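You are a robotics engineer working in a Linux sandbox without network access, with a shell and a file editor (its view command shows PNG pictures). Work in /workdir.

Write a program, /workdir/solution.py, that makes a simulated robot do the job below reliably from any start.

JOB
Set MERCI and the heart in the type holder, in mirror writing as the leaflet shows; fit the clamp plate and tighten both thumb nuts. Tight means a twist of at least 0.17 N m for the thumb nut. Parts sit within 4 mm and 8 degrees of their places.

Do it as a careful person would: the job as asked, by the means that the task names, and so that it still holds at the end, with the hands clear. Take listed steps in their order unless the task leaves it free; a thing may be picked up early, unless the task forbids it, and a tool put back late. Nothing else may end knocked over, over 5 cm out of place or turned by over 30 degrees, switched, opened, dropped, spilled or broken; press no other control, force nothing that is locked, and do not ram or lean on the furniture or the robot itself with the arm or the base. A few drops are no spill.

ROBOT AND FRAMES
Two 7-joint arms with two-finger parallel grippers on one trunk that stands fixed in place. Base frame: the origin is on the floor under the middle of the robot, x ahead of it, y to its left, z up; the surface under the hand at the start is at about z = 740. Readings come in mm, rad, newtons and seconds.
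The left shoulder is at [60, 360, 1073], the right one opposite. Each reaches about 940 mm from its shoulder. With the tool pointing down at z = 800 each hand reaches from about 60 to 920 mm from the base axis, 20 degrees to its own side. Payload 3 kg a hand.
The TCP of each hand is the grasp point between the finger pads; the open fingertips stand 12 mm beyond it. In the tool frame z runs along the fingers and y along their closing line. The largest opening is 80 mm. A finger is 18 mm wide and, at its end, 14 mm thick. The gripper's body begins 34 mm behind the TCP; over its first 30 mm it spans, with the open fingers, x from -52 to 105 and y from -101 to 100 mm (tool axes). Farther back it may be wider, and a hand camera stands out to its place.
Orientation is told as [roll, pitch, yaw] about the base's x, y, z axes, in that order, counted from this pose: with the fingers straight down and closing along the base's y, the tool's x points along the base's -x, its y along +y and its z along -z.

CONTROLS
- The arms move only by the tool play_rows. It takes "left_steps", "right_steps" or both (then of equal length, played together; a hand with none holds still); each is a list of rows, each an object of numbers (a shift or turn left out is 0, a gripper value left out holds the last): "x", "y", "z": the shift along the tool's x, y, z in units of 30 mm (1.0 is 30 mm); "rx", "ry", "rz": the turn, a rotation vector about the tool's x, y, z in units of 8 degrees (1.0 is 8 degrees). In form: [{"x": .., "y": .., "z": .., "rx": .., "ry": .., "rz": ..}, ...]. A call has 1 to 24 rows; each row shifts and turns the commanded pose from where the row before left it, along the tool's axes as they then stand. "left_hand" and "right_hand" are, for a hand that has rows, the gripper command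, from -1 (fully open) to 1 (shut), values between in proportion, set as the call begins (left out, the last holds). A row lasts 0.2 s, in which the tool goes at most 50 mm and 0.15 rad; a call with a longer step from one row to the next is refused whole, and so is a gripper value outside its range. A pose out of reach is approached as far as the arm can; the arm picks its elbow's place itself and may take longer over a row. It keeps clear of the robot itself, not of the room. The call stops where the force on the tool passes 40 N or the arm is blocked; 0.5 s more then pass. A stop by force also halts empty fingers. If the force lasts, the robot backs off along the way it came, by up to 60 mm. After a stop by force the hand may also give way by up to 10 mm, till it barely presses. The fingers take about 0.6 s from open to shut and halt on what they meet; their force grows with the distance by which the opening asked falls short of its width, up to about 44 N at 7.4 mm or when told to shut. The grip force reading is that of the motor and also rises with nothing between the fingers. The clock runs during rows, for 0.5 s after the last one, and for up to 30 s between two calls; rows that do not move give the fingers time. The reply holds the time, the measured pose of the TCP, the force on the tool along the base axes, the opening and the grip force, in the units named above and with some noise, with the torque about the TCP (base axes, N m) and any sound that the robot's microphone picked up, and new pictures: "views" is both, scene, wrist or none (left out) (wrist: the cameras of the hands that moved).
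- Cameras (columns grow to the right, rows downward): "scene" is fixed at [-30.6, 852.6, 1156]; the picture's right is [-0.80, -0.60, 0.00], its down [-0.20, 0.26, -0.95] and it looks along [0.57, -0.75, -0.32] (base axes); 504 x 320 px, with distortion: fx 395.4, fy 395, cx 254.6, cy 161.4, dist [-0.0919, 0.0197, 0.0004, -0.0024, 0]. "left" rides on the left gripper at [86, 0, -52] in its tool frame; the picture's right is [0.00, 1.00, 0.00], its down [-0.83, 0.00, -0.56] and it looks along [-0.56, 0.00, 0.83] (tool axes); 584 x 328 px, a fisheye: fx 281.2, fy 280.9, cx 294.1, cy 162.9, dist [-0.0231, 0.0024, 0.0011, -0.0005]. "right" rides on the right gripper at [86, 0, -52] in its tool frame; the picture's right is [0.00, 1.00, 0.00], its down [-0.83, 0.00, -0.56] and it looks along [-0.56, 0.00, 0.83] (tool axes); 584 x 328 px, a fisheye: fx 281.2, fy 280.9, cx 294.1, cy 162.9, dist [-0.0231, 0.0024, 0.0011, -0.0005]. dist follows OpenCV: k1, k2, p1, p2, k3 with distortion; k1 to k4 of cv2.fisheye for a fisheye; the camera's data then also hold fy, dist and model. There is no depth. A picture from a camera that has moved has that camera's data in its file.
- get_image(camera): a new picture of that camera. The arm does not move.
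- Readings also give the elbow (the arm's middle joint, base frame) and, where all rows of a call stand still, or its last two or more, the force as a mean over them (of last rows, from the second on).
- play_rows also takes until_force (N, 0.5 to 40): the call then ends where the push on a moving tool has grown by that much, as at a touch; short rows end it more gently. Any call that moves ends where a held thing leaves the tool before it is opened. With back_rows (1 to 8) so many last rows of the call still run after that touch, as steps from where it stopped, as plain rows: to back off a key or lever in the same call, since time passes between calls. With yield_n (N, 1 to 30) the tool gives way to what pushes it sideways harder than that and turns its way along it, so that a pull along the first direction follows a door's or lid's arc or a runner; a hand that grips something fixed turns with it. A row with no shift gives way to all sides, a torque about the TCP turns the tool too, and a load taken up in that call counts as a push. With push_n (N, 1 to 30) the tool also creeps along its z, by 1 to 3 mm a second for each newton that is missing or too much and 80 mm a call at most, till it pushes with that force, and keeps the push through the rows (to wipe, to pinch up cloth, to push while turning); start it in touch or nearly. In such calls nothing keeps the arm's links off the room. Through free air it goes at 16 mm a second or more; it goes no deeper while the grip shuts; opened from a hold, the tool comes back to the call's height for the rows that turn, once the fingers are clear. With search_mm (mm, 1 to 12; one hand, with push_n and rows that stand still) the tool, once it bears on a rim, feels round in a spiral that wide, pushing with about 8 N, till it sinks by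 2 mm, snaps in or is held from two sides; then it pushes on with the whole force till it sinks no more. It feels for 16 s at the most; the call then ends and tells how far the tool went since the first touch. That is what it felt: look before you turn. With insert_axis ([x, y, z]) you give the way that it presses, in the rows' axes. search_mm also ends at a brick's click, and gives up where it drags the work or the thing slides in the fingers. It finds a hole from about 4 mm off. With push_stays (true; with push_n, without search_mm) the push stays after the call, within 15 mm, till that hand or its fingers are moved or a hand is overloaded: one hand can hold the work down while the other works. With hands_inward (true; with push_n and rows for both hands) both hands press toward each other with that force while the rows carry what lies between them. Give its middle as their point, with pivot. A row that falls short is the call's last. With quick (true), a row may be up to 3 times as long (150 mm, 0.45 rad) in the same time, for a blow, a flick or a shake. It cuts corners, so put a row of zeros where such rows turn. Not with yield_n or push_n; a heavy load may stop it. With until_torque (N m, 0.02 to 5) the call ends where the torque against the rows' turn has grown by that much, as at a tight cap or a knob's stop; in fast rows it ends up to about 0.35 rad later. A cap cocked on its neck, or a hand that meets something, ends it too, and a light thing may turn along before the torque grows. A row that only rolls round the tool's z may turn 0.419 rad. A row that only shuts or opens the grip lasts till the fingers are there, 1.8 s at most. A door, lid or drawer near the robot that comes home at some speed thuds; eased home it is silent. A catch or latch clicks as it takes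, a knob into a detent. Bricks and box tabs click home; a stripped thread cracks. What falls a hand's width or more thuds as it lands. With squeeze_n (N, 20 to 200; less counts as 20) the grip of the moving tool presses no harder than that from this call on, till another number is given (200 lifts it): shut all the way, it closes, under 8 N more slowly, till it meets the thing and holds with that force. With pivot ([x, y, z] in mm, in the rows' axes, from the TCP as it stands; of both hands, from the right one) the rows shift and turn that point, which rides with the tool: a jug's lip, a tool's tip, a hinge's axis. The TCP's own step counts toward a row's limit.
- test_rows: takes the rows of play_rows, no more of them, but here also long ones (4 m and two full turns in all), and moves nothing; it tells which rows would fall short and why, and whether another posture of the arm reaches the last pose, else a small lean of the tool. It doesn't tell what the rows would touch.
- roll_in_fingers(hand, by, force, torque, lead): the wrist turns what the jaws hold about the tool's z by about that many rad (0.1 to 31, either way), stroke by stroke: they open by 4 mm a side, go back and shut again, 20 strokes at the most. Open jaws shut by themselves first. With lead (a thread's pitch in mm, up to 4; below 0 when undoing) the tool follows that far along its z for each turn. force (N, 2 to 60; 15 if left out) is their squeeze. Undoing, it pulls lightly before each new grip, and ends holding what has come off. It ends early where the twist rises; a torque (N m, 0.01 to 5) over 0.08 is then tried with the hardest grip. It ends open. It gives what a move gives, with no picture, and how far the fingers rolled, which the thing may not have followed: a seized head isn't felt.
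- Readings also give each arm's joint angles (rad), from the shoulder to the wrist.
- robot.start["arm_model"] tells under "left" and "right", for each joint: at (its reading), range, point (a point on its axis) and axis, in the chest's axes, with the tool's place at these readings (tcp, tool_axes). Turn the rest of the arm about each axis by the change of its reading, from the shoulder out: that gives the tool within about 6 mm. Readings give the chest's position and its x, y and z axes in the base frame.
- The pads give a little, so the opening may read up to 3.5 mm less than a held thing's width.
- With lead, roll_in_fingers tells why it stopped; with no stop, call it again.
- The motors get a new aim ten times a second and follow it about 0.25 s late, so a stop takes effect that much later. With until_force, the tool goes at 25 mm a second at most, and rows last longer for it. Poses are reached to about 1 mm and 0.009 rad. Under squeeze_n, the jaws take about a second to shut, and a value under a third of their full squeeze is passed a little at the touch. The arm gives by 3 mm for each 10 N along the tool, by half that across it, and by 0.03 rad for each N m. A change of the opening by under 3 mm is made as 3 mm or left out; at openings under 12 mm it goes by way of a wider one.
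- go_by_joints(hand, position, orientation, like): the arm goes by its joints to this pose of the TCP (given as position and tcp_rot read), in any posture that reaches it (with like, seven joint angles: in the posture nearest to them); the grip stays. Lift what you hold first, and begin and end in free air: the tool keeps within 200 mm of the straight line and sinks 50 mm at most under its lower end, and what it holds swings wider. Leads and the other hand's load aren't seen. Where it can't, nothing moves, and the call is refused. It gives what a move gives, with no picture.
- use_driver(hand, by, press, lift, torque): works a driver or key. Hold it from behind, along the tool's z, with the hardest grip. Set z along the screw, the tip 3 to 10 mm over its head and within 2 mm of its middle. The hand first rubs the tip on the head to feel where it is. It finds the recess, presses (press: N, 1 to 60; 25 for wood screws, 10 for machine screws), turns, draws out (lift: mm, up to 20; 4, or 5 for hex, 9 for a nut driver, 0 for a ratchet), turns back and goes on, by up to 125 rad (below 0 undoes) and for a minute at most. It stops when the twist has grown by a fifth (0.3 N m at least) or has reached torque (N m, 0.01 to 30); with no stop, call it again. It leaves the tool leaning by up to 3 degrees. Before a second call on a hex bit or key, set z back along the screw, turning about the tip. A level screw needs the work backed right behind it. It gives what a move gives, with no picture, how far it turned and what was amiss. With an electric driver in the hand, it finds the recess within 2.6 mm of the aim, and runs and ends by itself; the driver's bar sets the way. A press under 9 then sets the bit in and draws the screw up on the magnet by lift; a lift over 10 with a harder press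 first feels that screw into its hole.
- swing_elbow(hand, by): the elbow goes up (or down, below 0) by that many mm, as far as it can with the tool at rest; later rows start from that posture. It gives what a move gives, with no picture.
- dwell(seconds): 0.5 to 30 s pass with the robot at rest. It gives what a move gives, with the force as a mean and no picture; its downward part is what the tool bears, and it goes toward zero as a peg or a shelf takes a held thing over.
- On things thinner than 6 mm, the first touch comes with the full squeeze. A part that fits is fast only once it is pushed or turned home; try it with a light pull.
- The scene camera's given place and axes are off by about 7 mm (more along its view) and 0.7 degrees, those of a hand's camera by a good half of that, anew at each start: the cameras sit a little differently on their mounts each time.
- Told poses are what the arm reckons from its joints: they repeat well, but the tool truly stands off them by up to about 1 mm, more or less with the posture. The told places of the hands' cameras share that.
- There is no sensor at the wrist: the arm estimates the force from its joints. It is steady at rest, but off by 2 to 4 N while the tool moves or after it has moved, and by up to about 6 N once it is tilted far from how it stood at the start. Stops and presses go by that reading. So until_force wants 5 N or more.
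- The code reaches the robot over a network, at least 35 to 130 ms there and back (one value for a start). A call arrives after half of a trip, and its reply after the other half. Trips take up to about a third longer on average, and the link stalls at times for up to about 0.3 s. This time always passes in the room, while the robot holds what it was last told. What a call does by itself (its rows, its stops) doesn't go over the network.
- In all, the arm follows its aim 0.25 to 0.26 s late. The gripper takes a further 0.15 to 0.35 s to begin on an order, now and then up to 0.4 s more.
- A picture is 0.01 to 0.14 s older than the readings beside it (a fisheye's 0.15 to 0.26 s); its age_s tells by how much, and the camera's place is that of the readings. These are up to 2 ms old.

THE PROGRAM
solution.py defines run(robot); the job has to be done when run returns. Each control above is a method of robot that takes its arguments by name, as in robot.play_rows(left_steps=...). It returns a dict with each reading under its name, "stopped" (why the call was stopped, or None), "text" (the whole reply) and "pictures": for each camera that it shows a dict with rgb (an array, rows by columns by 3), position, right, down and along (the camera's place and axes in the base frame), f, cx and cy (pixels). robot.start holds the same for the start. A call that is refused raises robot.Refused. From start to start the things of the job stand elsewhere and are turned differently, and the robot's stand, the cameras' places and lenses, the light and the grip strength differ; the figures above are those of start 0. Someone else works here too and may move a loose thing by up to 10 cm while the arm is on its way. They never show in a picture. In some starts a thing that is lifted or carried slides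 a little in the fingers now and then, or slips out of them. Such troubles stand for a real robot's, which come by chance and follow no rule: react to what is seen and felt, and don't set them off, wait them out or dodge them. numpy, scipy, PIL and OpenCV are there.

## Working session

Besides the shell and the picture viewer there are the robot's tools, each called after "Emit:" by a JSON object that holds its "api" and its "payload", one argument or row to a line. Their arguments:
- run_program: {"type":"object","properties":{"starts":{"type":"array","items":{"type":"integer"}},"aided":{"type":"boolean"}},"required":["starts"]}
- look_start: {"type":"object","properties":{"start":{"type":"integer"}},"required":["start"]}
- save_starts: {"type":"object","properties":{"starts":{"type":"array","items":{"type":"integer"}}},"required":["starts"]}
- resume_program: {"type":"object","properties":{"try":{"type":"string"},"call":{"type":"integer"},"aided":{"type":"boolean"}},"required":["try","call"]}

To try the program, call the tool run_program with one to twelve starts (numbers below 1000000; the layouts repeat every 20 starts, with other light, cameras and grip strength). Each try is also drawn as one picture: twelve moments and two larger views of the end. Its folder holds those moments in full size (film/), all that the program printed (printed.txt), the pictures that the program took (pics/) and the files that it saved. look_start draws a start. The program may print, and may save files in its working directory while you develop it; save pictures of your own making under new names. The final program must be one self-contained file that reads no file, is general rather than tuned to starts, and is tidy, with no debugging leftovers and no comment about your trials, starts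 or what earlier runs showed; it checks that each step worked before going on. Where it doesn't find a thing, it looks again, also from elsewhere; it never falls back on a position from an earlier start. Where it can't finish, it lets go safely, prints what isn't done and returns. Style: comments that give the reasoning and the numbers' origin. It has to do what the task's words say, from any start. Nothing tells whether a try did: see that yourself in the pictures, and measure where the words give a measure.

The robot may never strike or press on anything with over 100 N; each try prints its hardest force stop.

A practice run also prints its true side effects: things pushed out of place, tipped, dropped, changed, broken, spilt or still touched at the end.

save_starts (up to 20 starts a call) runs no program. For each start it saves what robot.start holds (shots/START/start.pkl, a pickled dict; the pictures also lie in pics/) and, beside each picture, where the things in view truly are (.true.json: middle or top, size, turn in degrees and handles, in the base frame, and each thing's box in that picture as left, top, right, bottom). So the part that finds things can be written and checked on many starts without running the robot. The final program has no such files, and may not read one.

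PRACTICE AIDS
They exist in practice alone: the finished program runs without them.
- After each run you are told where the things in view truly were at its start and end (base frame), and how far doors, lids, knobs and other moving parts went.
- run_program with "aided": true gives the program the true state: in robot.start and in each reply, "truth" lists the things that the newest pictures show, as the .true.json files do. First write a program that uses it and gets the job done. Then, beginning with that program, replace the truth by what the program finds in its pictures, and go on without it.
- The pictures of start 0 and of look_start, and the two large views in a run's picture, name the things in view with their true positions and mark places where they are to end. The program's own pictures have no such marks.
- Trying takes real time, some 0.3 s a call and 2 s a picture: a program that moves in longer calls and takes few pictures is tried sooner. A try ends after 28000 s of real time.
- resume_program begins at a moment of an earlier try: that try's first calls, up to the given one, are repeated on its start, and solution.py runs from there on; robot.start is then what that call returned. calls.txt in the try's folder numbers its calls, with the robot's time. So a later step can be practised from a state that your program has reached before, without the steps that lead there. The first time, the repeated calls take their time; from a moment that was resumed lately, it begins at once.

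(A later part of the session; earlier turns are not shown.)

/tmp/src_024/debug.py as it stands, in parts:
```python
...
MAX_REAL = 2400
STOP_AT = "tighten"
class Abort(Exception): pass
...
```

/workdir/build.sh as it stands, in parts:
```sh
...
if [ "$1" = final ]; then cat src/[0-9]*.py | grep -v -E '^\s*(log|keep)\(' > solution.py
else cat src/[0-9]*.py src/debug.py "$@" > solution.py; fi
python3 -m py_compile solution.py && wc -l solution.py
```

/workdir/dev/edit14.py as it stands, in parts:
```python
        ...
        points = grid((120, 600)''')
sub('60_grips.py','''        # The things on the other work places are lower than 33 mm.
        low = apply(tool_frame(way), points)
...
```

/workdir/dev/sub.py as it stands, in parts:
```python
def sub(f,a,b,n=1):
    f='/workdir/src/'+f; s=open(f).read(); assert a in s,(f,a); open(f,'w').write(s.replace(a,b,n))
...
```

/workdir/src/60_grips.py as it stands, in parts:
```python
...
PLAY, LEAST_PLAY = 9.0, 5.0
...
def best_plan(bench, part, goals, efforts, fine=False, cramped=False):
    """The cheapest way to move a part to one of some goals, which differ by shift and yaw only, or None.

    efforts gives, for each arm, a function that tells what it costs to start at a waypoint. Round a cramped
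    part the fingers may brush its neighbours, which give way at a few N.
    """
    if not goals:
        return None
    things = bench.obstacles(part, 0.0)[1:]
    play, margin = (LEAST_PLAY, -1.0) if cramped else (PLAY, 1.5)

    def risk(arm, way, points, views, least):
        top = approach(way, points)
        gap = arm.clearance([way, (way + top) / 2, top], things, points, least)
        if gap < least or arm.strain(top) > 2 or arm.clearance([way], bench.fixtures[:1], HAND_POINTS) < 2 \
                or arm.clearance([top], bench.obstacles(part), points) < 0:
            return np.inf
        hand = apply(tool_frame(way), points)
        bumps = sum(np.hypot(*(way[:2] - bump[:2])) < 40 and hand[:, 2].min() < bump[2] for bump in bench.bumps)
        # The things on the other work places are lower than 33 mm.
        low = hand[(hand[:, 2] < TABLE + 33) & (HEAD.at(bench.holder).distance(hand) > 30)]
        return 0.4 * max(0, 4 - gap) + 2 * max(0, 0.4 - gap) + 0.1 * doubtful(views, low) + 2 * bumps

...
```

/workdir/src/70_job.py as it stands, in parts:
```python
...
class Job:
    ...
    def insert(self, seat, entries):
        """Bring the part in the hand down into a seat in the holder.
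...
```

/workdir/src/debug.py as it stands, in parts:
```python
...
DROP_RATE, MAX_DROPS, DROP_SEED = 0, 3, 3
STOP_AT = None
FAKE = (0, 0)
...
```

Emit:
{"api": "run_program", "payload": {
  "starts": [34,36,37,38,40,41,42,43],
  "aided": true
}}

```text
start 34: the program ran to its end; ended at 1293 s after 508 calls; force stops 0; side effects: none; picture: runs/029_start34/film.png
truly, at the start (base frame, mm): type holder middle [599.0, -95.0, 757.0], turned -93.0 degrees; heart stamp middle [575.0, 368.0, 754.0], turned 145.0 degrees; letter i stamp middle [547.0, 105.0, 760.0], turned 47.0 degrees; letter c stamp middle [747.0, 323.0, 754.0], turned 51.0 degrees; letter r stamp middle [687.0, 107.0, 754.0], turned 38.0 degrees; letter e stamp middle [429.0, 253.0, 754.0], turned 88.0 degrees; letter m stamp middle [468.0, 70.0, 754.0], turned -83.0 degrees; clamp plate middle [561.0, -331.0, 756.0], turned -96.0 degrees; thumb nut middle [473.0, -99.0, 746.0], turned -80.0 degrees; thumb nut middle [460.0, -339.0, 749.0], turned -156.0 degrees; clamp rest middle [531.0, -328.0, 747.0], turned -96.0 degrees; letter a stamp middle [543.0, 172.0, 760.0], turned -89.0 degrees; letter l stamp middle [606.0, 121.0, 760.0], turned -89.0 degrees; type board middle [575.0, 147.0, 743.0], turned -89.0 degrees; leaflet middle [836.0, 11.0, 873.0], turned -94.0 degrees; small flower middle [468.0, 493.0, 758.0], turned -56.0 degrees
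truly, at the end (base frame, mm): type holder middle [601.0, -96.0, 757.0], turned -93.0 degrees; heart stamp middle [553.0, -57.0, 766.0], turned -93.0 degrees; letter i stamp middle [552.0, -74.0, 766.0], turned 87.0 degrees; letter c stamp middle [552.0, -87.0, 766.0], turned -93.0 degrees; letter r stamp middle [551.0, -102.0, 766.0], turned -93.0 degrees; letter e stamp middle [550.0, -115.0, 766.0], turned -93.0 degrees; letter m stamp middle [549.0, -131.0, 766.0], turned -93.0 degrees; clamp plate middle [552.0, -94.0, 762.0], turned -93.0 degrees; thumb nut middle [555.0, -25.0, 770.0], turned -92.0 degrees; thumb nut middle [547.0, -161.0, 770.0], turned 149.0 degrees; end knob middle [528.0, -687.0, 755.0], turned -90.0 degrees; small bead middle [528.0, -633.0, 754.0], turned -90.0 degrees; new bead middle [528.0, -741.0, 757.0], turned -90.0 degrees; small bead middle [528.0, -579.0, 754.0], turned -90.0 degrees; small peg board middle [500.0, 560.0, 750.0], turned -90.0 degrees; bead peg board middle [555.0, -660.0, 747.0], turned -90.0 degrees
Done: the type is set and clamped.

start 36: the program ran to its end; ended at 1272 s after 725 calls; force stops 0; side effects: none; picture: runs/029_start36/film.png
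truly, at the start (base frame, mm): type holder middle [516.0, -15.0, 757.0], turned -13.0 degrees; heart stamp middle [497.0, 140.0, 754.0], turned 64.0 degrees; letter i stamp middle [519.0, 382.0, 754.0], turned -160.0 degrees; letter c stamp middle [455.0, 346.0, 754.0], turned -38.0 degrees; letter r stamp middle [511.0, 289.0, 747.0], turned -157.0 degrees; letter e stamp middle [445.0, 111.0, 754.0], turned -66.0 degrees; letter m stamp middle [397.0, 156.0, 754.0], turned 12.0 degrees; clamp plate middle [542.0, -246.0, 756.0], turned -112.0 degrees; thumb nut middle [647.0, -107.0, 746.0], turned 93.0 degrees; thumb nut middle [703.0, -145.0, 746.0], turned -36.0 degrees; letter a stamp middle [567.0, 245.0, 760.0], turned -83.0 degrees; clamp rest middle [514.0, -234.0, 747.0], turned -112.0 degrees; type board middle [601.0, 223.0, 743.0], turned -83.0 degrees; letter l stamp middle [635.0, 202.0, 760.0], turned -83.0 degrees; leaflet middle [845.0, 72.0, 873.0], turned -88.0 degrees; small flower middle [468.0, 543.0, 758.0], turned -56.0 degrees
truly, at the end (base frame, mm): type holder middle [516.0, -15.0, 757.0], turned -13.0 degrees; heart stamp middle [497.0, 140.0, 754.0], turned 64.0 degrees; letter i stamp middle [523.0, 244.0, 745.0], turned -92.0 degrees; letter c stamp middle [499.0, -62.0, 766.0], turned -12.0 degrees; letter r stamp middle [513.0, -66.0, 766.0], turned -13.0 degrees; letter e stamp middle [526.0, -69.0, 766.0], turned -13.0 degrees; letter m stamp middle [541.0, -72.0, 766.0], turned -13.0 degrees; clamp plate middle [542.0, -246.0, 756.0], turned -112.0 degrees; thumb nut middle [647.0, -107.0, 746.0], turned 93.0 degrees; thumb nut middle [703.0, -145.0, 746.0], turned -36.0 degrees; small flower middle [467.0, 609.0,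 758.0], turned -73.0 degrees; small flower middle [468.0, 543.0, 758.0], turned -56.0 degrees; new bead middle [528.0, -691.0, 757.0], turned -90.0 degrees; end knob middle [528.0, -637.0, 755.0], turned -90.0 degrees; small peg board middle [500.0, 610.0, 750.0], turned -90.0 degrees; small bead middle [528.0, -583.0, 754.0], turned -90.0 degrees
Trying to set the stamp I: the left arm was stopped in row 6 (left hand): the held thing left the tool; the commanded pose is now the measured one.
Trying to set the stamp I: the right arm was stopped in row 4 (right hand): the held thing left the tool; the commanded pose is now the measured one.
Trying to set the stamp I: the fingers met something on their way to the I.
Trying to set the stamp I: the fingers met something on their way to the I.
Trying to set the stamp I: the fingers met something on their way to the I.
Trying to set the stamp I: the fingers met something on their way to the I.
Trying to set the stamp I: the fingers met something on their way to the I.
Trying to set the stamp I: the fingers met something on their way to the I.
Trying to set the stamp I: the fingers met something on their way to the I.
Trying to set the stamp I: the fingers met something on their way to the I.
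Not done: set the stamp I; set the stamp heart; fit the clamp plate; put thumb nut 1 on its stud; put thumb nut 2 on its stud; tighten thumb nut 1; tighten thumb nut 2.

start 37: the program ran to its end; ended at 1392 s after 587 calls; force stops 0; side effects: none; picture: runs/029_start37/film.png
truly, at the start (base frame, mm): type holder middle [448.0, 75.0, 757.0], turned -83.0 degrees; heart stamp middle [261.0, 300.0, 754.0], turned -67.0 degrees; letter i stamp middle [540.0, 347.0, 754.0], turned -168.0 degrees; letter c stamp middle [252.0, 132.0, 754.0], turned -41.0 degrees; letter r stamp middle [437.0, 199.0, 754.0], turned -9.0 degrees; letter e stamp middle [542.0, 416.0, 754.0], turned 76.0 degrees; letter m stamp middle [302.0, 36.0, 754.0], turned -86.0 degrees; clamp plate middle [425.0, -172.0, 756.0], turned -55.0 degrees; thumb nut middle [244.0, 58.0, 746.0], turned 10.0 degrees; thumb nut middle [319.0, -166.0, 751.0], turned -92.0 degrees; letter a stamp middle [374.0, 361.0, 760.0], turned -90.0 degrees; letter l stamp middle [436.0, 309.0, 760.0], turned -90.0 degrees; type board middle [405.0, 335.0, 743.0], turned -90.0 degrees; leaflet middle [715.0, 96.0, 873.0], turned -106.0 degrees; small flower middle [317.0, 643.0, 758.0], turned -56.0 degrees; small flower middle [384.0, 677.0, 758.0], turned -22.0 degrees
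truly, at the end (base frame, mm): type holder middle [448.0, 74.0, 757.0], turned -84.0 degrees; heart stamp middle [394.0, 104.0, 766.0], turned -84.0 degrees; letter i stamp middle [396.0, 88.0, 766.0], turned -84.0 degrees; letter c stamp middle [397.0, 74.0, 766.0], turned -84.0 degrees; letter r stamp middle [399.0, 60.0, 766.0], turned -84.0 degrees; letter e stamp middle [401.0, 47.0, 766.0], turned -84.0 degrees; letter m stamp middle [402.0, 31.0, 766.0], turned -84.0 degrees; clamp plate middle [399.0, 67.0, 762.0], turned -84.0 degrees; thumb nut middle [405.0, 1.0, 770.0], turned -149.0 degrees; thumb nut middle [390.0, 136.0, 770.0], turned -121.0 degrees; keychain bar middle [415.0, -720.0, 814.0], turned -90.0 degrees; small flower middle [317.0, 643.0, 758.0], turned -56.0 degrees; small flower middle [384.0, 677.0, 758.0], turned -22.0 degrees; small flower middle [317.0, 709.0, 758.0], turned -73.0 degrees; new bead middle [378.0, -591.0, 757.0], turned -90.0 degrees; small flower middle [384.0, 742.0, 758.0], turned -39.0 degrees
Trying to set the stamp I: the left arm was stopped in row 8 (left hand): the held thing left the tool; the commanded pose is now the measured one.
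Done: the type is set and clamped.

start 38: the program ran to its end; ended at 1292 s after 511 calls; force stops 0; side effects: none; picture: runs/029_start38/film.png
truly, at the start (base frame, mm): type holder middle [544.0, 6.0, 757.0], turned -86.0 degrees; heart stamp middle [486.0, 449.0, 758.0], turned -169.0 degrees; letter i stamp middle [402.0, 42.0, 754.0], turned -16.0 degrees; letter c stamp middle [370.0, 347.0, 754.0], turned -138.0 degrees; letter r stamp middle [535.0, 185.0, 754.0], turned -151.0 degrees; letter e stamp middle [389.0, 179.0, 754.0], turned 125.0 degrees; letter m stamp middle [591.0, 147.0, 754.0], turned 94.0 degrees; clamp plate middle [451.0, -201.0, 756.0], turned -70.0 degrees; thumb nut middle [572.0, -158.0, 746.0], turned 5.0 degrees; thumb nut middle [406.0, -15.0, 746.0], turned 70.0 degrees; letter l stamp middle [556.0, 303.0, 760.0], turned -90.0 degrees; letter a stamp middle [494.0, 356.0, 760.0], turned -90.0 degrees; clamp rest middle [423.0, -211.0, 747.0], turned -70.0 degrees; type board middle [525.0, 329.0, 743.0], turned -90.0 degrees; leaflet middle [800.0, 41.0, 873.0], turned -92.0 degrees; spacer bead middle [532.0, -479.0, 750.0], turned -90.0 degrees
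truly, at the end (base frame, mm): type holder middle [543.0, 7.0, 757.0], turned -85.0 degrees; heart stamp middle [490.0, 39.0, 766.0], turned -86.0 degrees; letter i stamp middle [491.0, 23.0, 766.0], turned -85.0 degrees; letter c stamp middle [492.0, 10.0, 766.0], turned -85.0 degrees; letter r stamp middle [493.0, -5.0, 766.0], turned -86.0 degrees; letter e stamp middle [494.0, -18.0, 766.0], turned -86.0 degrees; letter m stamp middle [496.0, -34.0, 766.0], turned -86.0 degrees; clamp plate middle [493.0, 3.0, 762.0], turned -86.0 degrees; thumb nut middle [498.0, -65.0, 770.0], turned -94.0 degrees; thumb nut middle [487.0, 71.0, 770.0], turned 66.0 degrees; small flower middle [417.0, 659.0, 758.0], turned -73.0 degrees; small flower middle [417.0, 725.0, 758.0], turned -90.0 degrees; small flower middle [417.0, 593.0, 758.0], turned -56.0 degrees; keychain bar middle [515.0, -770.0, 814.0], turned -90.0 degrees; new bead middle [478.0, -641.0, 757.0], turned -90.0 degrees; small flower middle [484.0, 692.0, 758.0], turned -39.0 degrees
Done: the type is set and clamped.

start 40: the program ran to its end; ended at 1446 s after 579 calls; force stops 0; side effects: none; picture: runs/029_start40/film.png
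truly, at the start (base frame, mm): type holder middle [425.0, 50.0, 757.0], turned 175.0 degrees; heart stamp middle [608.0, 388.0, 754.0], turned -32.0 degrees; letter i stamp middle [516.0, 157.0, 745.0], turned 161.0 degrees; letter c stamp middle [373.0, 367.0, 748.0], turned -144.0 degrees; letter r stamp middle [326.0, 371.0, 754.0], turned 9.0 degrees; letter e stamp middle [569.0, 151.0, 754.0], turned 7.0 degrees; letter m stamp middle [357.0, 241.0, 754.0], turned -110.0 degrees; clamp plate middle [399.0, -195.0, 756.0], turned -93.0 degrees; thumb nut middle [465.0, -220.0, 746.0], turned -122.0 degrees; thumb nut middle [560.0, 4.0, 746.0], turned -81.0 degrees; letter a stamp middle [424.0, 311.0, 760.0], turned -90.0 degrees; letter l stamp middle [486.0, 259.0, 760.0], turned -90.0 degrees; type board middle [455.0, 285.0, 743.0], turned -90.0 degrees; clamp rest middle [369.0, -193.0, 747.0], turned -93.0 degrees; small flower middle [367.0, 593.0, 758.0], turned -56.0 degrees; small flower middle [434.0, 627.0, 758.0], turned -22.0 degrees
truly, at the end (base frame, mm): type holder middle [422.0, 50.0, 757.0], turned 174.0 degrees; heart stamp middle [464.0, 96.0, 766.0], turned 174.0 degrees; letter i stamp middle [448.0, 97.0, 766.0], turned 174.0 degrees; letter c stamp middle [435.0, 99.0, 766.0], turned 174.0 degrees; letter r stamp middle [420.0, 100.0, 766.0], turned 174.0 degrees; letter e stamp middle [407.0, 102.0, 766.0], turned 173.0 degrees; letter m stamp middle [391.0, 103.0, 766.0], turned 173.0 degrees; clamp plate middle [426.0, 99.0, 762.0], turned -6.0 degrees; thumb nut middle [495.0, 92.0, 770.0], turned -143.0 degrees; thumb nut middle [360.0, 107.0, 770.0], turned 177.0 degrees; keychain bar middle [465.0, -770.0, 814.0],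 turned -90.0 degrees; new bead middle [428.0, -641.0, 757.0], turned -90.0 degrees; end knob middle [428.0, -587.0, 755.0], turned -90.0 degrees; large bead middle [482.0, -641.0, 757.0], turned -90.0 degrees; cracked bead middle [482.0, -587.0, 757.0], turned -90.0 degrees; small bead middle [428.0, -533.0, 754.0], turned -90.0 degrees
Done: the type is set and clamped.

start 41: the program ran to its end; ended at 1452 s after 600 calls; force stops 0; side effects: none; picture: runs/029_start41/film.png
truly, at the start (base frame, mm): type holder middle [544.0, -11.0, 757.0], turned 10.0 degrees; heart stamp middle [465.0, 426.0, 754.0], turned -38.0 degrees; letter i stamp middle [383.0, 284.0, 754.0], turned -177.0 degrees; letter c stamp middle [352.0, 106.0, 754.0], turned 37.0 degrees; letter r stamp middle [714.0, 151.0, 754.0], turned -150.0 degrees; letter e stamp middle [400.0, 152.0, 754.0], turned -31.0 degrees; letter m stamp middle [687.0, 282.0, 754.0], turned 74.0 degrees; clamp plate middle [595.0, -258.0, 756.0], turned -77.0 degrees; thumb nut middle [408.0, -134.0, 746.0], turned -173.0 degrees; thumb nut middle [408.0, -244.0, 746.0], turned -163.0 degrees; leaflet middle [785.0, -104.0, 873.0], turned -82.0 degrees; letter a stamp middle [474.0, 261.0, 760.0], turned -90.0 degrees; clamp rest middle [566.0, -265.0, 747.0], turned -77.0 degrees; letter l stamp middle [536.0, 209.0, 760.0], turned -90.0 degrees; type board middle [505.0, 235.0, 743.0], turned -90.0 degrees; small flower middle [418.0, 543.0, 758.0], turned -56.0 degrees
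truly, at the end (base frame, mm): type holder middle [541.0, -9.0, 757.0], turned 12.0 degrees; heart stamp middle [516.0, -66.0, 766.0], turned 11.0 degrees; letter i stamp middle [532.0, -62.0, 766.0], turned -168.0 degrees; letter c stamp middle [545.0, -59.0, 766.0], turned 12.0 degrees; letter r stamp middle [560.0, -56.0, 766.0], turned 12.0 degrees; letter e stamp middle [573.0, -54.0, 766.0], turned 11.0 degrees; letter m stamp middle [588.0, -50.0, 766.0], turned 12.0 degrees; clamp plate middle [551.0, -58.0, 762.0], turned 11.0 degrees; thumb nut middle [485.0, -72.0, 770.0], turned 171.0 degrees; thumb nut middle [618.0, -44.0, 770.0], turned 99.0 degrees; small flower middle [417.0, 675.0, 758.0], turned -90.0 degrees; small flower middle [417.0, 609.0, 758.0], turned -73.0 degrees; new bead middle [478.0, -691.0, 757.0], turned -90.0 degrees; small flower middle [484.0, 642.0, 758.0], turned -39.0 degrees; small flower middle [418.0, 543.0, 758.0], turned -56.0 degrees; end knob middle [478.0, -637.0, 755.0], turned -90.0 degrees
Trying to tighten thumb nut 1: the fingers met something on their way to a nut.
Done: the type is set and clamped.

start 42: the program ran to its end; ended at 1427 s after 607 calls; force stops 0; side effects: none; picture: runs/029_start42/film.png
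truly, at the start (base frame, mm): type holder middle [589.0, -142.0, 757.0], turned -173.0 degrees; heart stamp middle [467.0, 122.0, 754.0], turned -144.0 degrees; letter i stamp middle [649.0, 94.0, 760.0], turned 76.0 degrees; letter c stamp middle [658.0, 11.0, 760.0], turned -149.0 degrees; letter r stamp middle [498.0, 52.0, 754.0], turned 101.0 degrees; letter e stamp middle [719.0, 6.0, 754.0], turned 48.0 degrees; letter m stamp middle [594.0, 264.0, 754.0], turned 9.0 degrees; clamp plate middle [597.0, -408.0, 756.0], turned -73.0 degrees; thumb nut middle [743.0, -392.0, 746.0], turned 124.0 degrees; thumb nut middle [658.0, -272.0, 746.0], turned -179.0 degrees; clamp rest middle [568.0, -417.0, 747.0], turned -73.0 degrees; letter a stamp middle [574.0, 111.0, 760.0], turned -90.0 degrees; letter l stamp middle [636.0, 59.0, 760.0], turned -90.0 degrees; type board middle [605.0, 85.0, 743.0], turned -90.0 degrees; small flower middle [517.0, 393.0, 758.0], turned -56.0 degrees; small flower middle [584.0, 427.0, 758.0], turned -22.0 degrees
truly, at the end (base frame, mm): type holder middle [586.0, -144.0, 757.0], turned -174.0 degrees; heart stamp middle [616.0, -90.0, 766.0], turned -174.0 degrees; letter i stamp middle [600.0, -92.0, 766.0], turned 6.0 degrees; letter c stamp middle [587.0, -93.0, 766.0], turned -174.0 degrees; letter r stamp middle [572.0, -95.0, 766.0], turned -174.0 degrees; letter e stamp middle [559.0, -97.0, 766.0], turned -174.0 degrees; letter m stamp middle [543.0, -98.0, 766.0], turned -174.0 degrees; clamp plate middle [580.0, -95.0, 762.0], turned 6.0 degrees; thumb nut middle [513.0, -101.0, 770.0], turned 20.0 degrees; thumb nut middle [648.0, -86.0, 770.0], turned 176.0 degrees; small flower middle [517.0, 525.0,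 758.0], turned -90.0 degrees; small bead middle [578.0, -679.0, 754.0], turned -90.0 degrees; small bead middle [578.0, -733.0, 754.0], turned -90.0 degrees
Trying to set the stamp R: the left arm was stopped in row 8 (left hand): the held thing left the tool; the commanded pose is now the measured one.
Trying to set the stamp R: not all stamps and nuts were found.
Done: the type is set and clamped.

start 43: the program ran to its end; ended at 1462 s after 606 calls; force stops 0; side effects: none; picture: runs/029_start43/film.png
truly, at the start (base frame, mm): type holder middle [477.0, -137.0, 757.0], turned -95.0 degrees; heart stamp middle [259.0, 64.0, 754.0], turned 110.0 degrees; letter i stamp middle [492.0, 74.0, 754.0], turned 69.0 degrees; letter c stamp middle [498.0, 34.0, 754.0], turned 109.0 degrees; letter r stamp middle [420.0, 146.0, 760.0], turned 124.0 degrees; letter e stamp middle [414.0, 263.0, 754.0], turned 143.0 degrees; letter m stamp middle [525.0, 153.0, 754.0], turned 59.0 degrees; clamp plate middle [443.0, -375.0, 756.0], turned -62.0 degrees; thumb nut middle [353.0, -39.0, 746.0], turned 102.0 degrees; thumb nut middle [289.0, -84.0, 746.0], turned -166.0 degrees; leaflet middle [688.0, -85.0, 873.0], turned -94.0 degrees; twine reel middle [810.0, 250.0, 770.0], turned -20.0 degrees; twine reel middle [820.0, 370.0, 770.0], turned -60.0 degrees; letter l stamp middle [423.0, 84.0, 760.0], turned -90.0 degrees; clamp rest middle [416.0, -389.0, 747.0], turned -62.0 degrees; twine reel middle [820.0, -520.0, 770.0], turned 20.0 degrees
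truly, at the end (base frame, mm): type holder middle [477.0, -138.0, 757.0], turned -95.0 degrees; heart stamp middle [431.0, -99.0, 766.0], turned -95.0 degrees; letter i stamp middle [429.0, -115.0, 766.0], turned 85.0 degrees; letter c stamp middle [428.0, -128.0, 766.0], turned -95.0 degrees; letter r stamp middle [427.0, -143.0, 766.0], turned -95.0 degrees; letter e stamp middle [426.0, -156.0, 766.0], turned -95.0 degrees; letter m stamp middle [424.0, -172.0, 766.0], turned -95.0 degrees; clamp plate middle [428.0, -134.0, 762.0], turned 85.0 degrees; thumb nut middle [433.0, -66.0, 770.0], turned 100.0 degrees; thumb nut middle [421.0, -202.0, 770.0], turned 100.0 degrees; small bead middle [378.0, -683.0, 754.0], turned -90.0 degrees; small bead middle [378.0, -629.0, 754.0], turned -90.0 degrees; end knob middle [378.0, -737.0, 755.0], turned -90.0 degrees; small bead middle [432.0, -683.0, 754.0], turned -90.0 degrees; cracked bead middle [432.0, -737.0, 757.0], turned -90.0 degrees; spacer bead middle [432.0, -629.0, 750.0], turned -90.0 degrees
Trying to set the stamp I: the right arm was stopped in row 4 (right hand): the held thing left the tool; the commanded pose is now the measured one.
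Done: the type is set and clamped.
```

```bash
cd /workdir/runs; grep -A200 "STEP set the stamp I" 029_start36/log.txt | grep "plan\|bump\|examine\|PRINT\|last\|grip\|hold " | cut -c1-190 | head -48; grep -B6 -A2 PRINT 029_start41/log.txt | cut -c1-200 | head -12;  grep "examine\|PRINT\|neigh" 029_start42/log.txt | cut -c1-200 | tail -8; grep -h "real time" 029*/log.txt
```

```text
 192   365 plan I {'fine': True} left [513.8 381.1 764.8 18.7 0.0 0.0] [476.3 -57.9 776.7 -13.1 0.0 -0.0] [-5.0 0.0 24.8]
 194   369 last look I True 0.87 0.69 0.95 [-0.6 -0.7 -0.0 -0.0 0.0 0.8]
 197   374 grip 17.40 18.00 [-1.0 0.4 0.8 0.4 -0.1 -0.0]
 199   376 hold I 1.00 [-1.2 -0.0 0.0 0.0 -0.0 -0.0] 17.40
 201   378 PRINT Trying to set the stamp I: the left arm was stopped in row 6 (left hand): the held thing left the tool; the commanded pose is now the measured one.
 253   459 examine [520.0 247.0 750.0] I True 0.87 0.78 0.90 [522.3 245.9 745.5] 146.13 90.00
 253   459 plan I {'cramped': False} right [522.4 236.4 760.5 90.4 -34.0 -0.0] [445.0 71.1 766.5 90.0 46.0 -0.0] [-15.0 0.0 23.2]
 258   474 last look I True 0.84 0.80 0.90 [0.0 0.0 0.0 0.0 0.0 0.0]
 261   480 grip 17.00 18.00 [0.6 0.5 1.0 0.0 -0.1 0.2]
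 262   481 PRINT Trying to set the stamp I: the right arm was stopped in row 4 (right hand): the held thing left the tool; the commanded pose is now the measured one.
 313   564 examine [520.0 244.0 750.0] I True 0.85 0.66 0.91 [524.0 244.1 745.5] 55.89 90.00
 313   564 plan I {'cramped': False} left [523.7 225.1 756.0 -91.0 38.0 0.0] [616.5 19.1 775.0 -120.0 -42.0 0.0] [-10.5 0.0 32.8]
 317   573 last look I True 0.93 0.00 0.75 [0.0 -0.2 -0.8 0.8 -0.0 0.0]
 319   577 bump [1.1 0.9 5.1 0.2 -0.0 -0.0] [0.0 -2.0 1.5]
 319   577 PRINT Trying to set the stamp I: the fingers met something on their way to the I.
 369   656 examine [520.0 244.0 750.0] I True 0.85 0.64 0.85 [524.1 243.9 745.5] 65.70 90.00
 369   656 plan I {'cramped': False} left [523.8 224.9 756.0 -90.9 38.0 0.0] [448.1 58.5 775.0 -150.0 -42.0 0.0] [-10.5 0.0 32.8]
 372   664 last look I True 0.95 0.00 0.86 [0.0 -0.0 -1.0 0.8 -0.0 0.0]
 374   669 bump [-0.2 0.2 4.9 0.1 -0.2 0.3] [0.6 -3.2 0.3]
 374   669 PRINT Trying to set the stamp I: the fingers met something on their way to the I.
 425   750 examine [520.0 247.0 750.0] I True 0.86 0.68 0.89 [524.2 245.3 745.5] -74.08 90.00
 425   750 plan I {'cramped': False} right [523.7 233.3 756.0 -92.1 42.0 0.0] [616.0 10.7 768.1 90.0 -38.0 0.0] [-10.5 0.0 25.8]
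 430   764 last look I True 0.94 0.00 0.83 [0.0 0.1 1.4 -0.0 0.0 0.0]
 432   769 bump [0.8 0.2 5.1 0.2 -0.1 -0.0] [-2.1 -0.2 2.7]
 432   769 PRINT Trying to set the stamp I: the fingers met something on their way to the I.
 484   853 examine [523.0 244.0 750.0] I True 0.86 0.73 0.80 [524.2 244.5 745.5] 106.84 90.00
 484   853 plan I {'cramped': False} left [523.8 232.5 756.0 -92.0 42.0 -0.0] [449.2 59.1 768.1 -150.0 -38.0 0.0] [-10.5 0.0 25.8]
 488   862 last look I True 0.95 0.00 0.82 [0.0 -0.8 -0.2 0.0 0.0 0.0]
 490   867 bump [-0.4 -0.9 5.2 -0.2 -0.2 -0.1] [1.5 -4.0 0.7]
 490   867 PRINT Trying to set the stamp I: the fingers met something on their way to the I.
 543   951 examine [520.0 244.0 750.0] I True 0.85 0.84 0.84 [524.2 244.8 745.5] 113.26 90.00
 543   951 plan I {'cramped': False} right [523.7 225.8 756.0 -91.4 38.0 -0.0] [616.0 9.0 775.0 90.0 -42.0 -0.0] [-10.5 0.0 32.8]
 548   965 last look I True 0.93 0.00 0.87 [-0.0 0.2 0.6 0.8 0.0 0.0]
 550   970 bump [1.6 -0.3 5.1 -0.2 -0.0 0.1] [-0.5 0.6 2.3]
 550   970 PRINT Trying to set the stamp I: the fingers met something on their way to the I.
 601  1051 examine [520.0 247.0 750.0] I True 0.85 0.62 0.86 [524.1 244.4 745.5] 85.38 90.00
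 601  1051 plan I {'cramped': False} left [524.0 225.4 756.0 -90.4 38.0 0.0] [452.0 58.0 775.0 -180.0 -42.0 0.0] [-10.5 0.0 32.8]
 604  1058 last look I True 0.94 0.00 0.83 [0.0 -0.4 -1.3 0.8 -0.0 0.0]
 606  1063 bump [0.4 -0.6 5.1 0.1 -0.2 -0.1] [-0.3 -2.5 1.9]
 606  1063 PRINT Trying to set the stamp I: the fingers met something on their way to the I.
 658  1149 examine [520.0 244.0 750.0] I True 0.86 0.75 0.83 [524.5 244.7 745.5] -97.58 90.00
 658  1149 plan I {'cramped': False} right [524.0 225.7 756.0 -91.4 38.0 0.0] [613.0 6.0 775.0 90.0 -42.0 -0.0] [-10.5 0.0 32.8]
 663  1162 last look I True 0.93 0.00 0.86 [-0.0 -0.2 0.2 0.0 0.0 0.0]
 665  1167 bump [1.0 0.2 4.9 0.2 0.2 0.4] [-2.8 0.2 7.4]
 665  1167 PRINT Trying to set the stamp I: the fingers met something on their way to the I.
 716  1249 examine [523.0 244.0 750.0] I True 0.86 0.68 0.84 [524.0 244.4 745.5] 93.92 90.00
 716  1249 plan I {'cramped': False} left [523.6 225.4 756.0 -91.2 38.0 -0.0] [448.1 58.5 775.0 -150.0 -42.0 0.0] [-10.5 0.0 32.8]
 719  1256 last look I True 0.93 0.00 0.81 [0.0 -0.4 0.0 0.0 0.0 0.0]
 281   512 press nut 4.00 -2.36 [2.9 4.3 -2.4] [2.2 2.4 6.5]
 284   516 holder 0.73 [-0.4 1.3 -0.0 0.0 0.0 1.4]
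 284   516 in place nut 2 0.70 0.00 [-0.1 0.2 5.6 0.0 -0.0 0.0]
 284   516 STEP tighten thumb nut 1
 287   519 holder 0.76 [-1.6 0.3 -0.0 0.0 0.0 -0.1]
 287   519 in place nut 1 0.67 0.00 [-0.3 0.3 5.5 -0.0 -0.0 0.0]
 289   522 PRINT Trying to tighten thumb nut 1: the fingers met something on their way to a nut.
 323   566 find holder 0.73 0.83 [554.6 -56.5 740.0] 11.03
 323   566 in place M 0.00 0.95 [-1.1 0.2 -0.0 0.0 0.0 0.8]
--
 588  1411 roll None [0.1 0.1 -0.2 -31.3 -0.0 -0.0] 38.00 ['strokes: 2']
 591  1424 roll None [0.6 -0.3 -0.3 -31.1 -0.0 -0.1] 37.20 ['strokes: 2']
 163   274 neighbour L True 0.75 0.97 0.76 [0.2 -0.2 0.0]
 165   276 neighbour I True 0.77 0.97 0.98 [0.2 -0.0 0.0]
 169   281 examine [514.0 -53.0 750.0] L False 0.01 0.70 0.32 [524.8 -102.9 788.1] 50.98 63.32
 173   290 examine [655.0 73.0 750.0] I False 0.00 0.89 0.00 [649.0 93.9 759.8] 76.02 0.00
 173   290 PRINT Trying to set the stamp R: not all stamps and nuts were found.
 215   357 examine [508.0 19.0 750.0] R True 0.86 0.79 0.86 [510.0 18.2 747.0] -122.89 90.00
 233   392 examine [475.0 -269.0 754.8] R True 0.82 0.84 0.86 [475.9 -265.9 753.8] -119.42 0.00
 607  1427 PRINT Done: the type is set and clamped.
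 508  1293 real time 1530.65 in calls 1436.44 MB 421
 725  1272 real time 1139.20 in calls 945.26 MB 503
 587  1392 real time 1672.65 in calls 1563.42 MB 501
 511  1292 real time 1569.84 in calls 1475.12 MB 427
 579  1446 real time 1760.06 in calls 1620.79 MB 497
 600  1452 real time 1673.69 in calls 1561.86 MB 465
 607  1427 real time 1655.81 in calls 1533.85 MB 533
 606  1462 real time 1664.56 in calls 1515.72 MB 538
```

```bash
cd /workdir; python - <<'E'
import sys; sys.path.insert(0,'dev')
from sub import *
sub('60_grips.py','''    play, margin = (LEAST_PLAY, -1.0) if cramped else (PLAY, 1.5)
''','''    # A plan may cost up to 30, so two bumps at a place rule out going as deep there, unless nothing else helps.
    play, margin, per_bump = (LEAST_PLAY, -1.0, 2) if cramped else (PLAY, 1.5, 15)
''')
sub('60_grips.py','+ 2 * bumps','+ per_bump * bumps')
sub('debug.py','STOP_AT = None','STOP_AT = "tighten"')
E
./build.sh
```

```text
2201 solution.py
```

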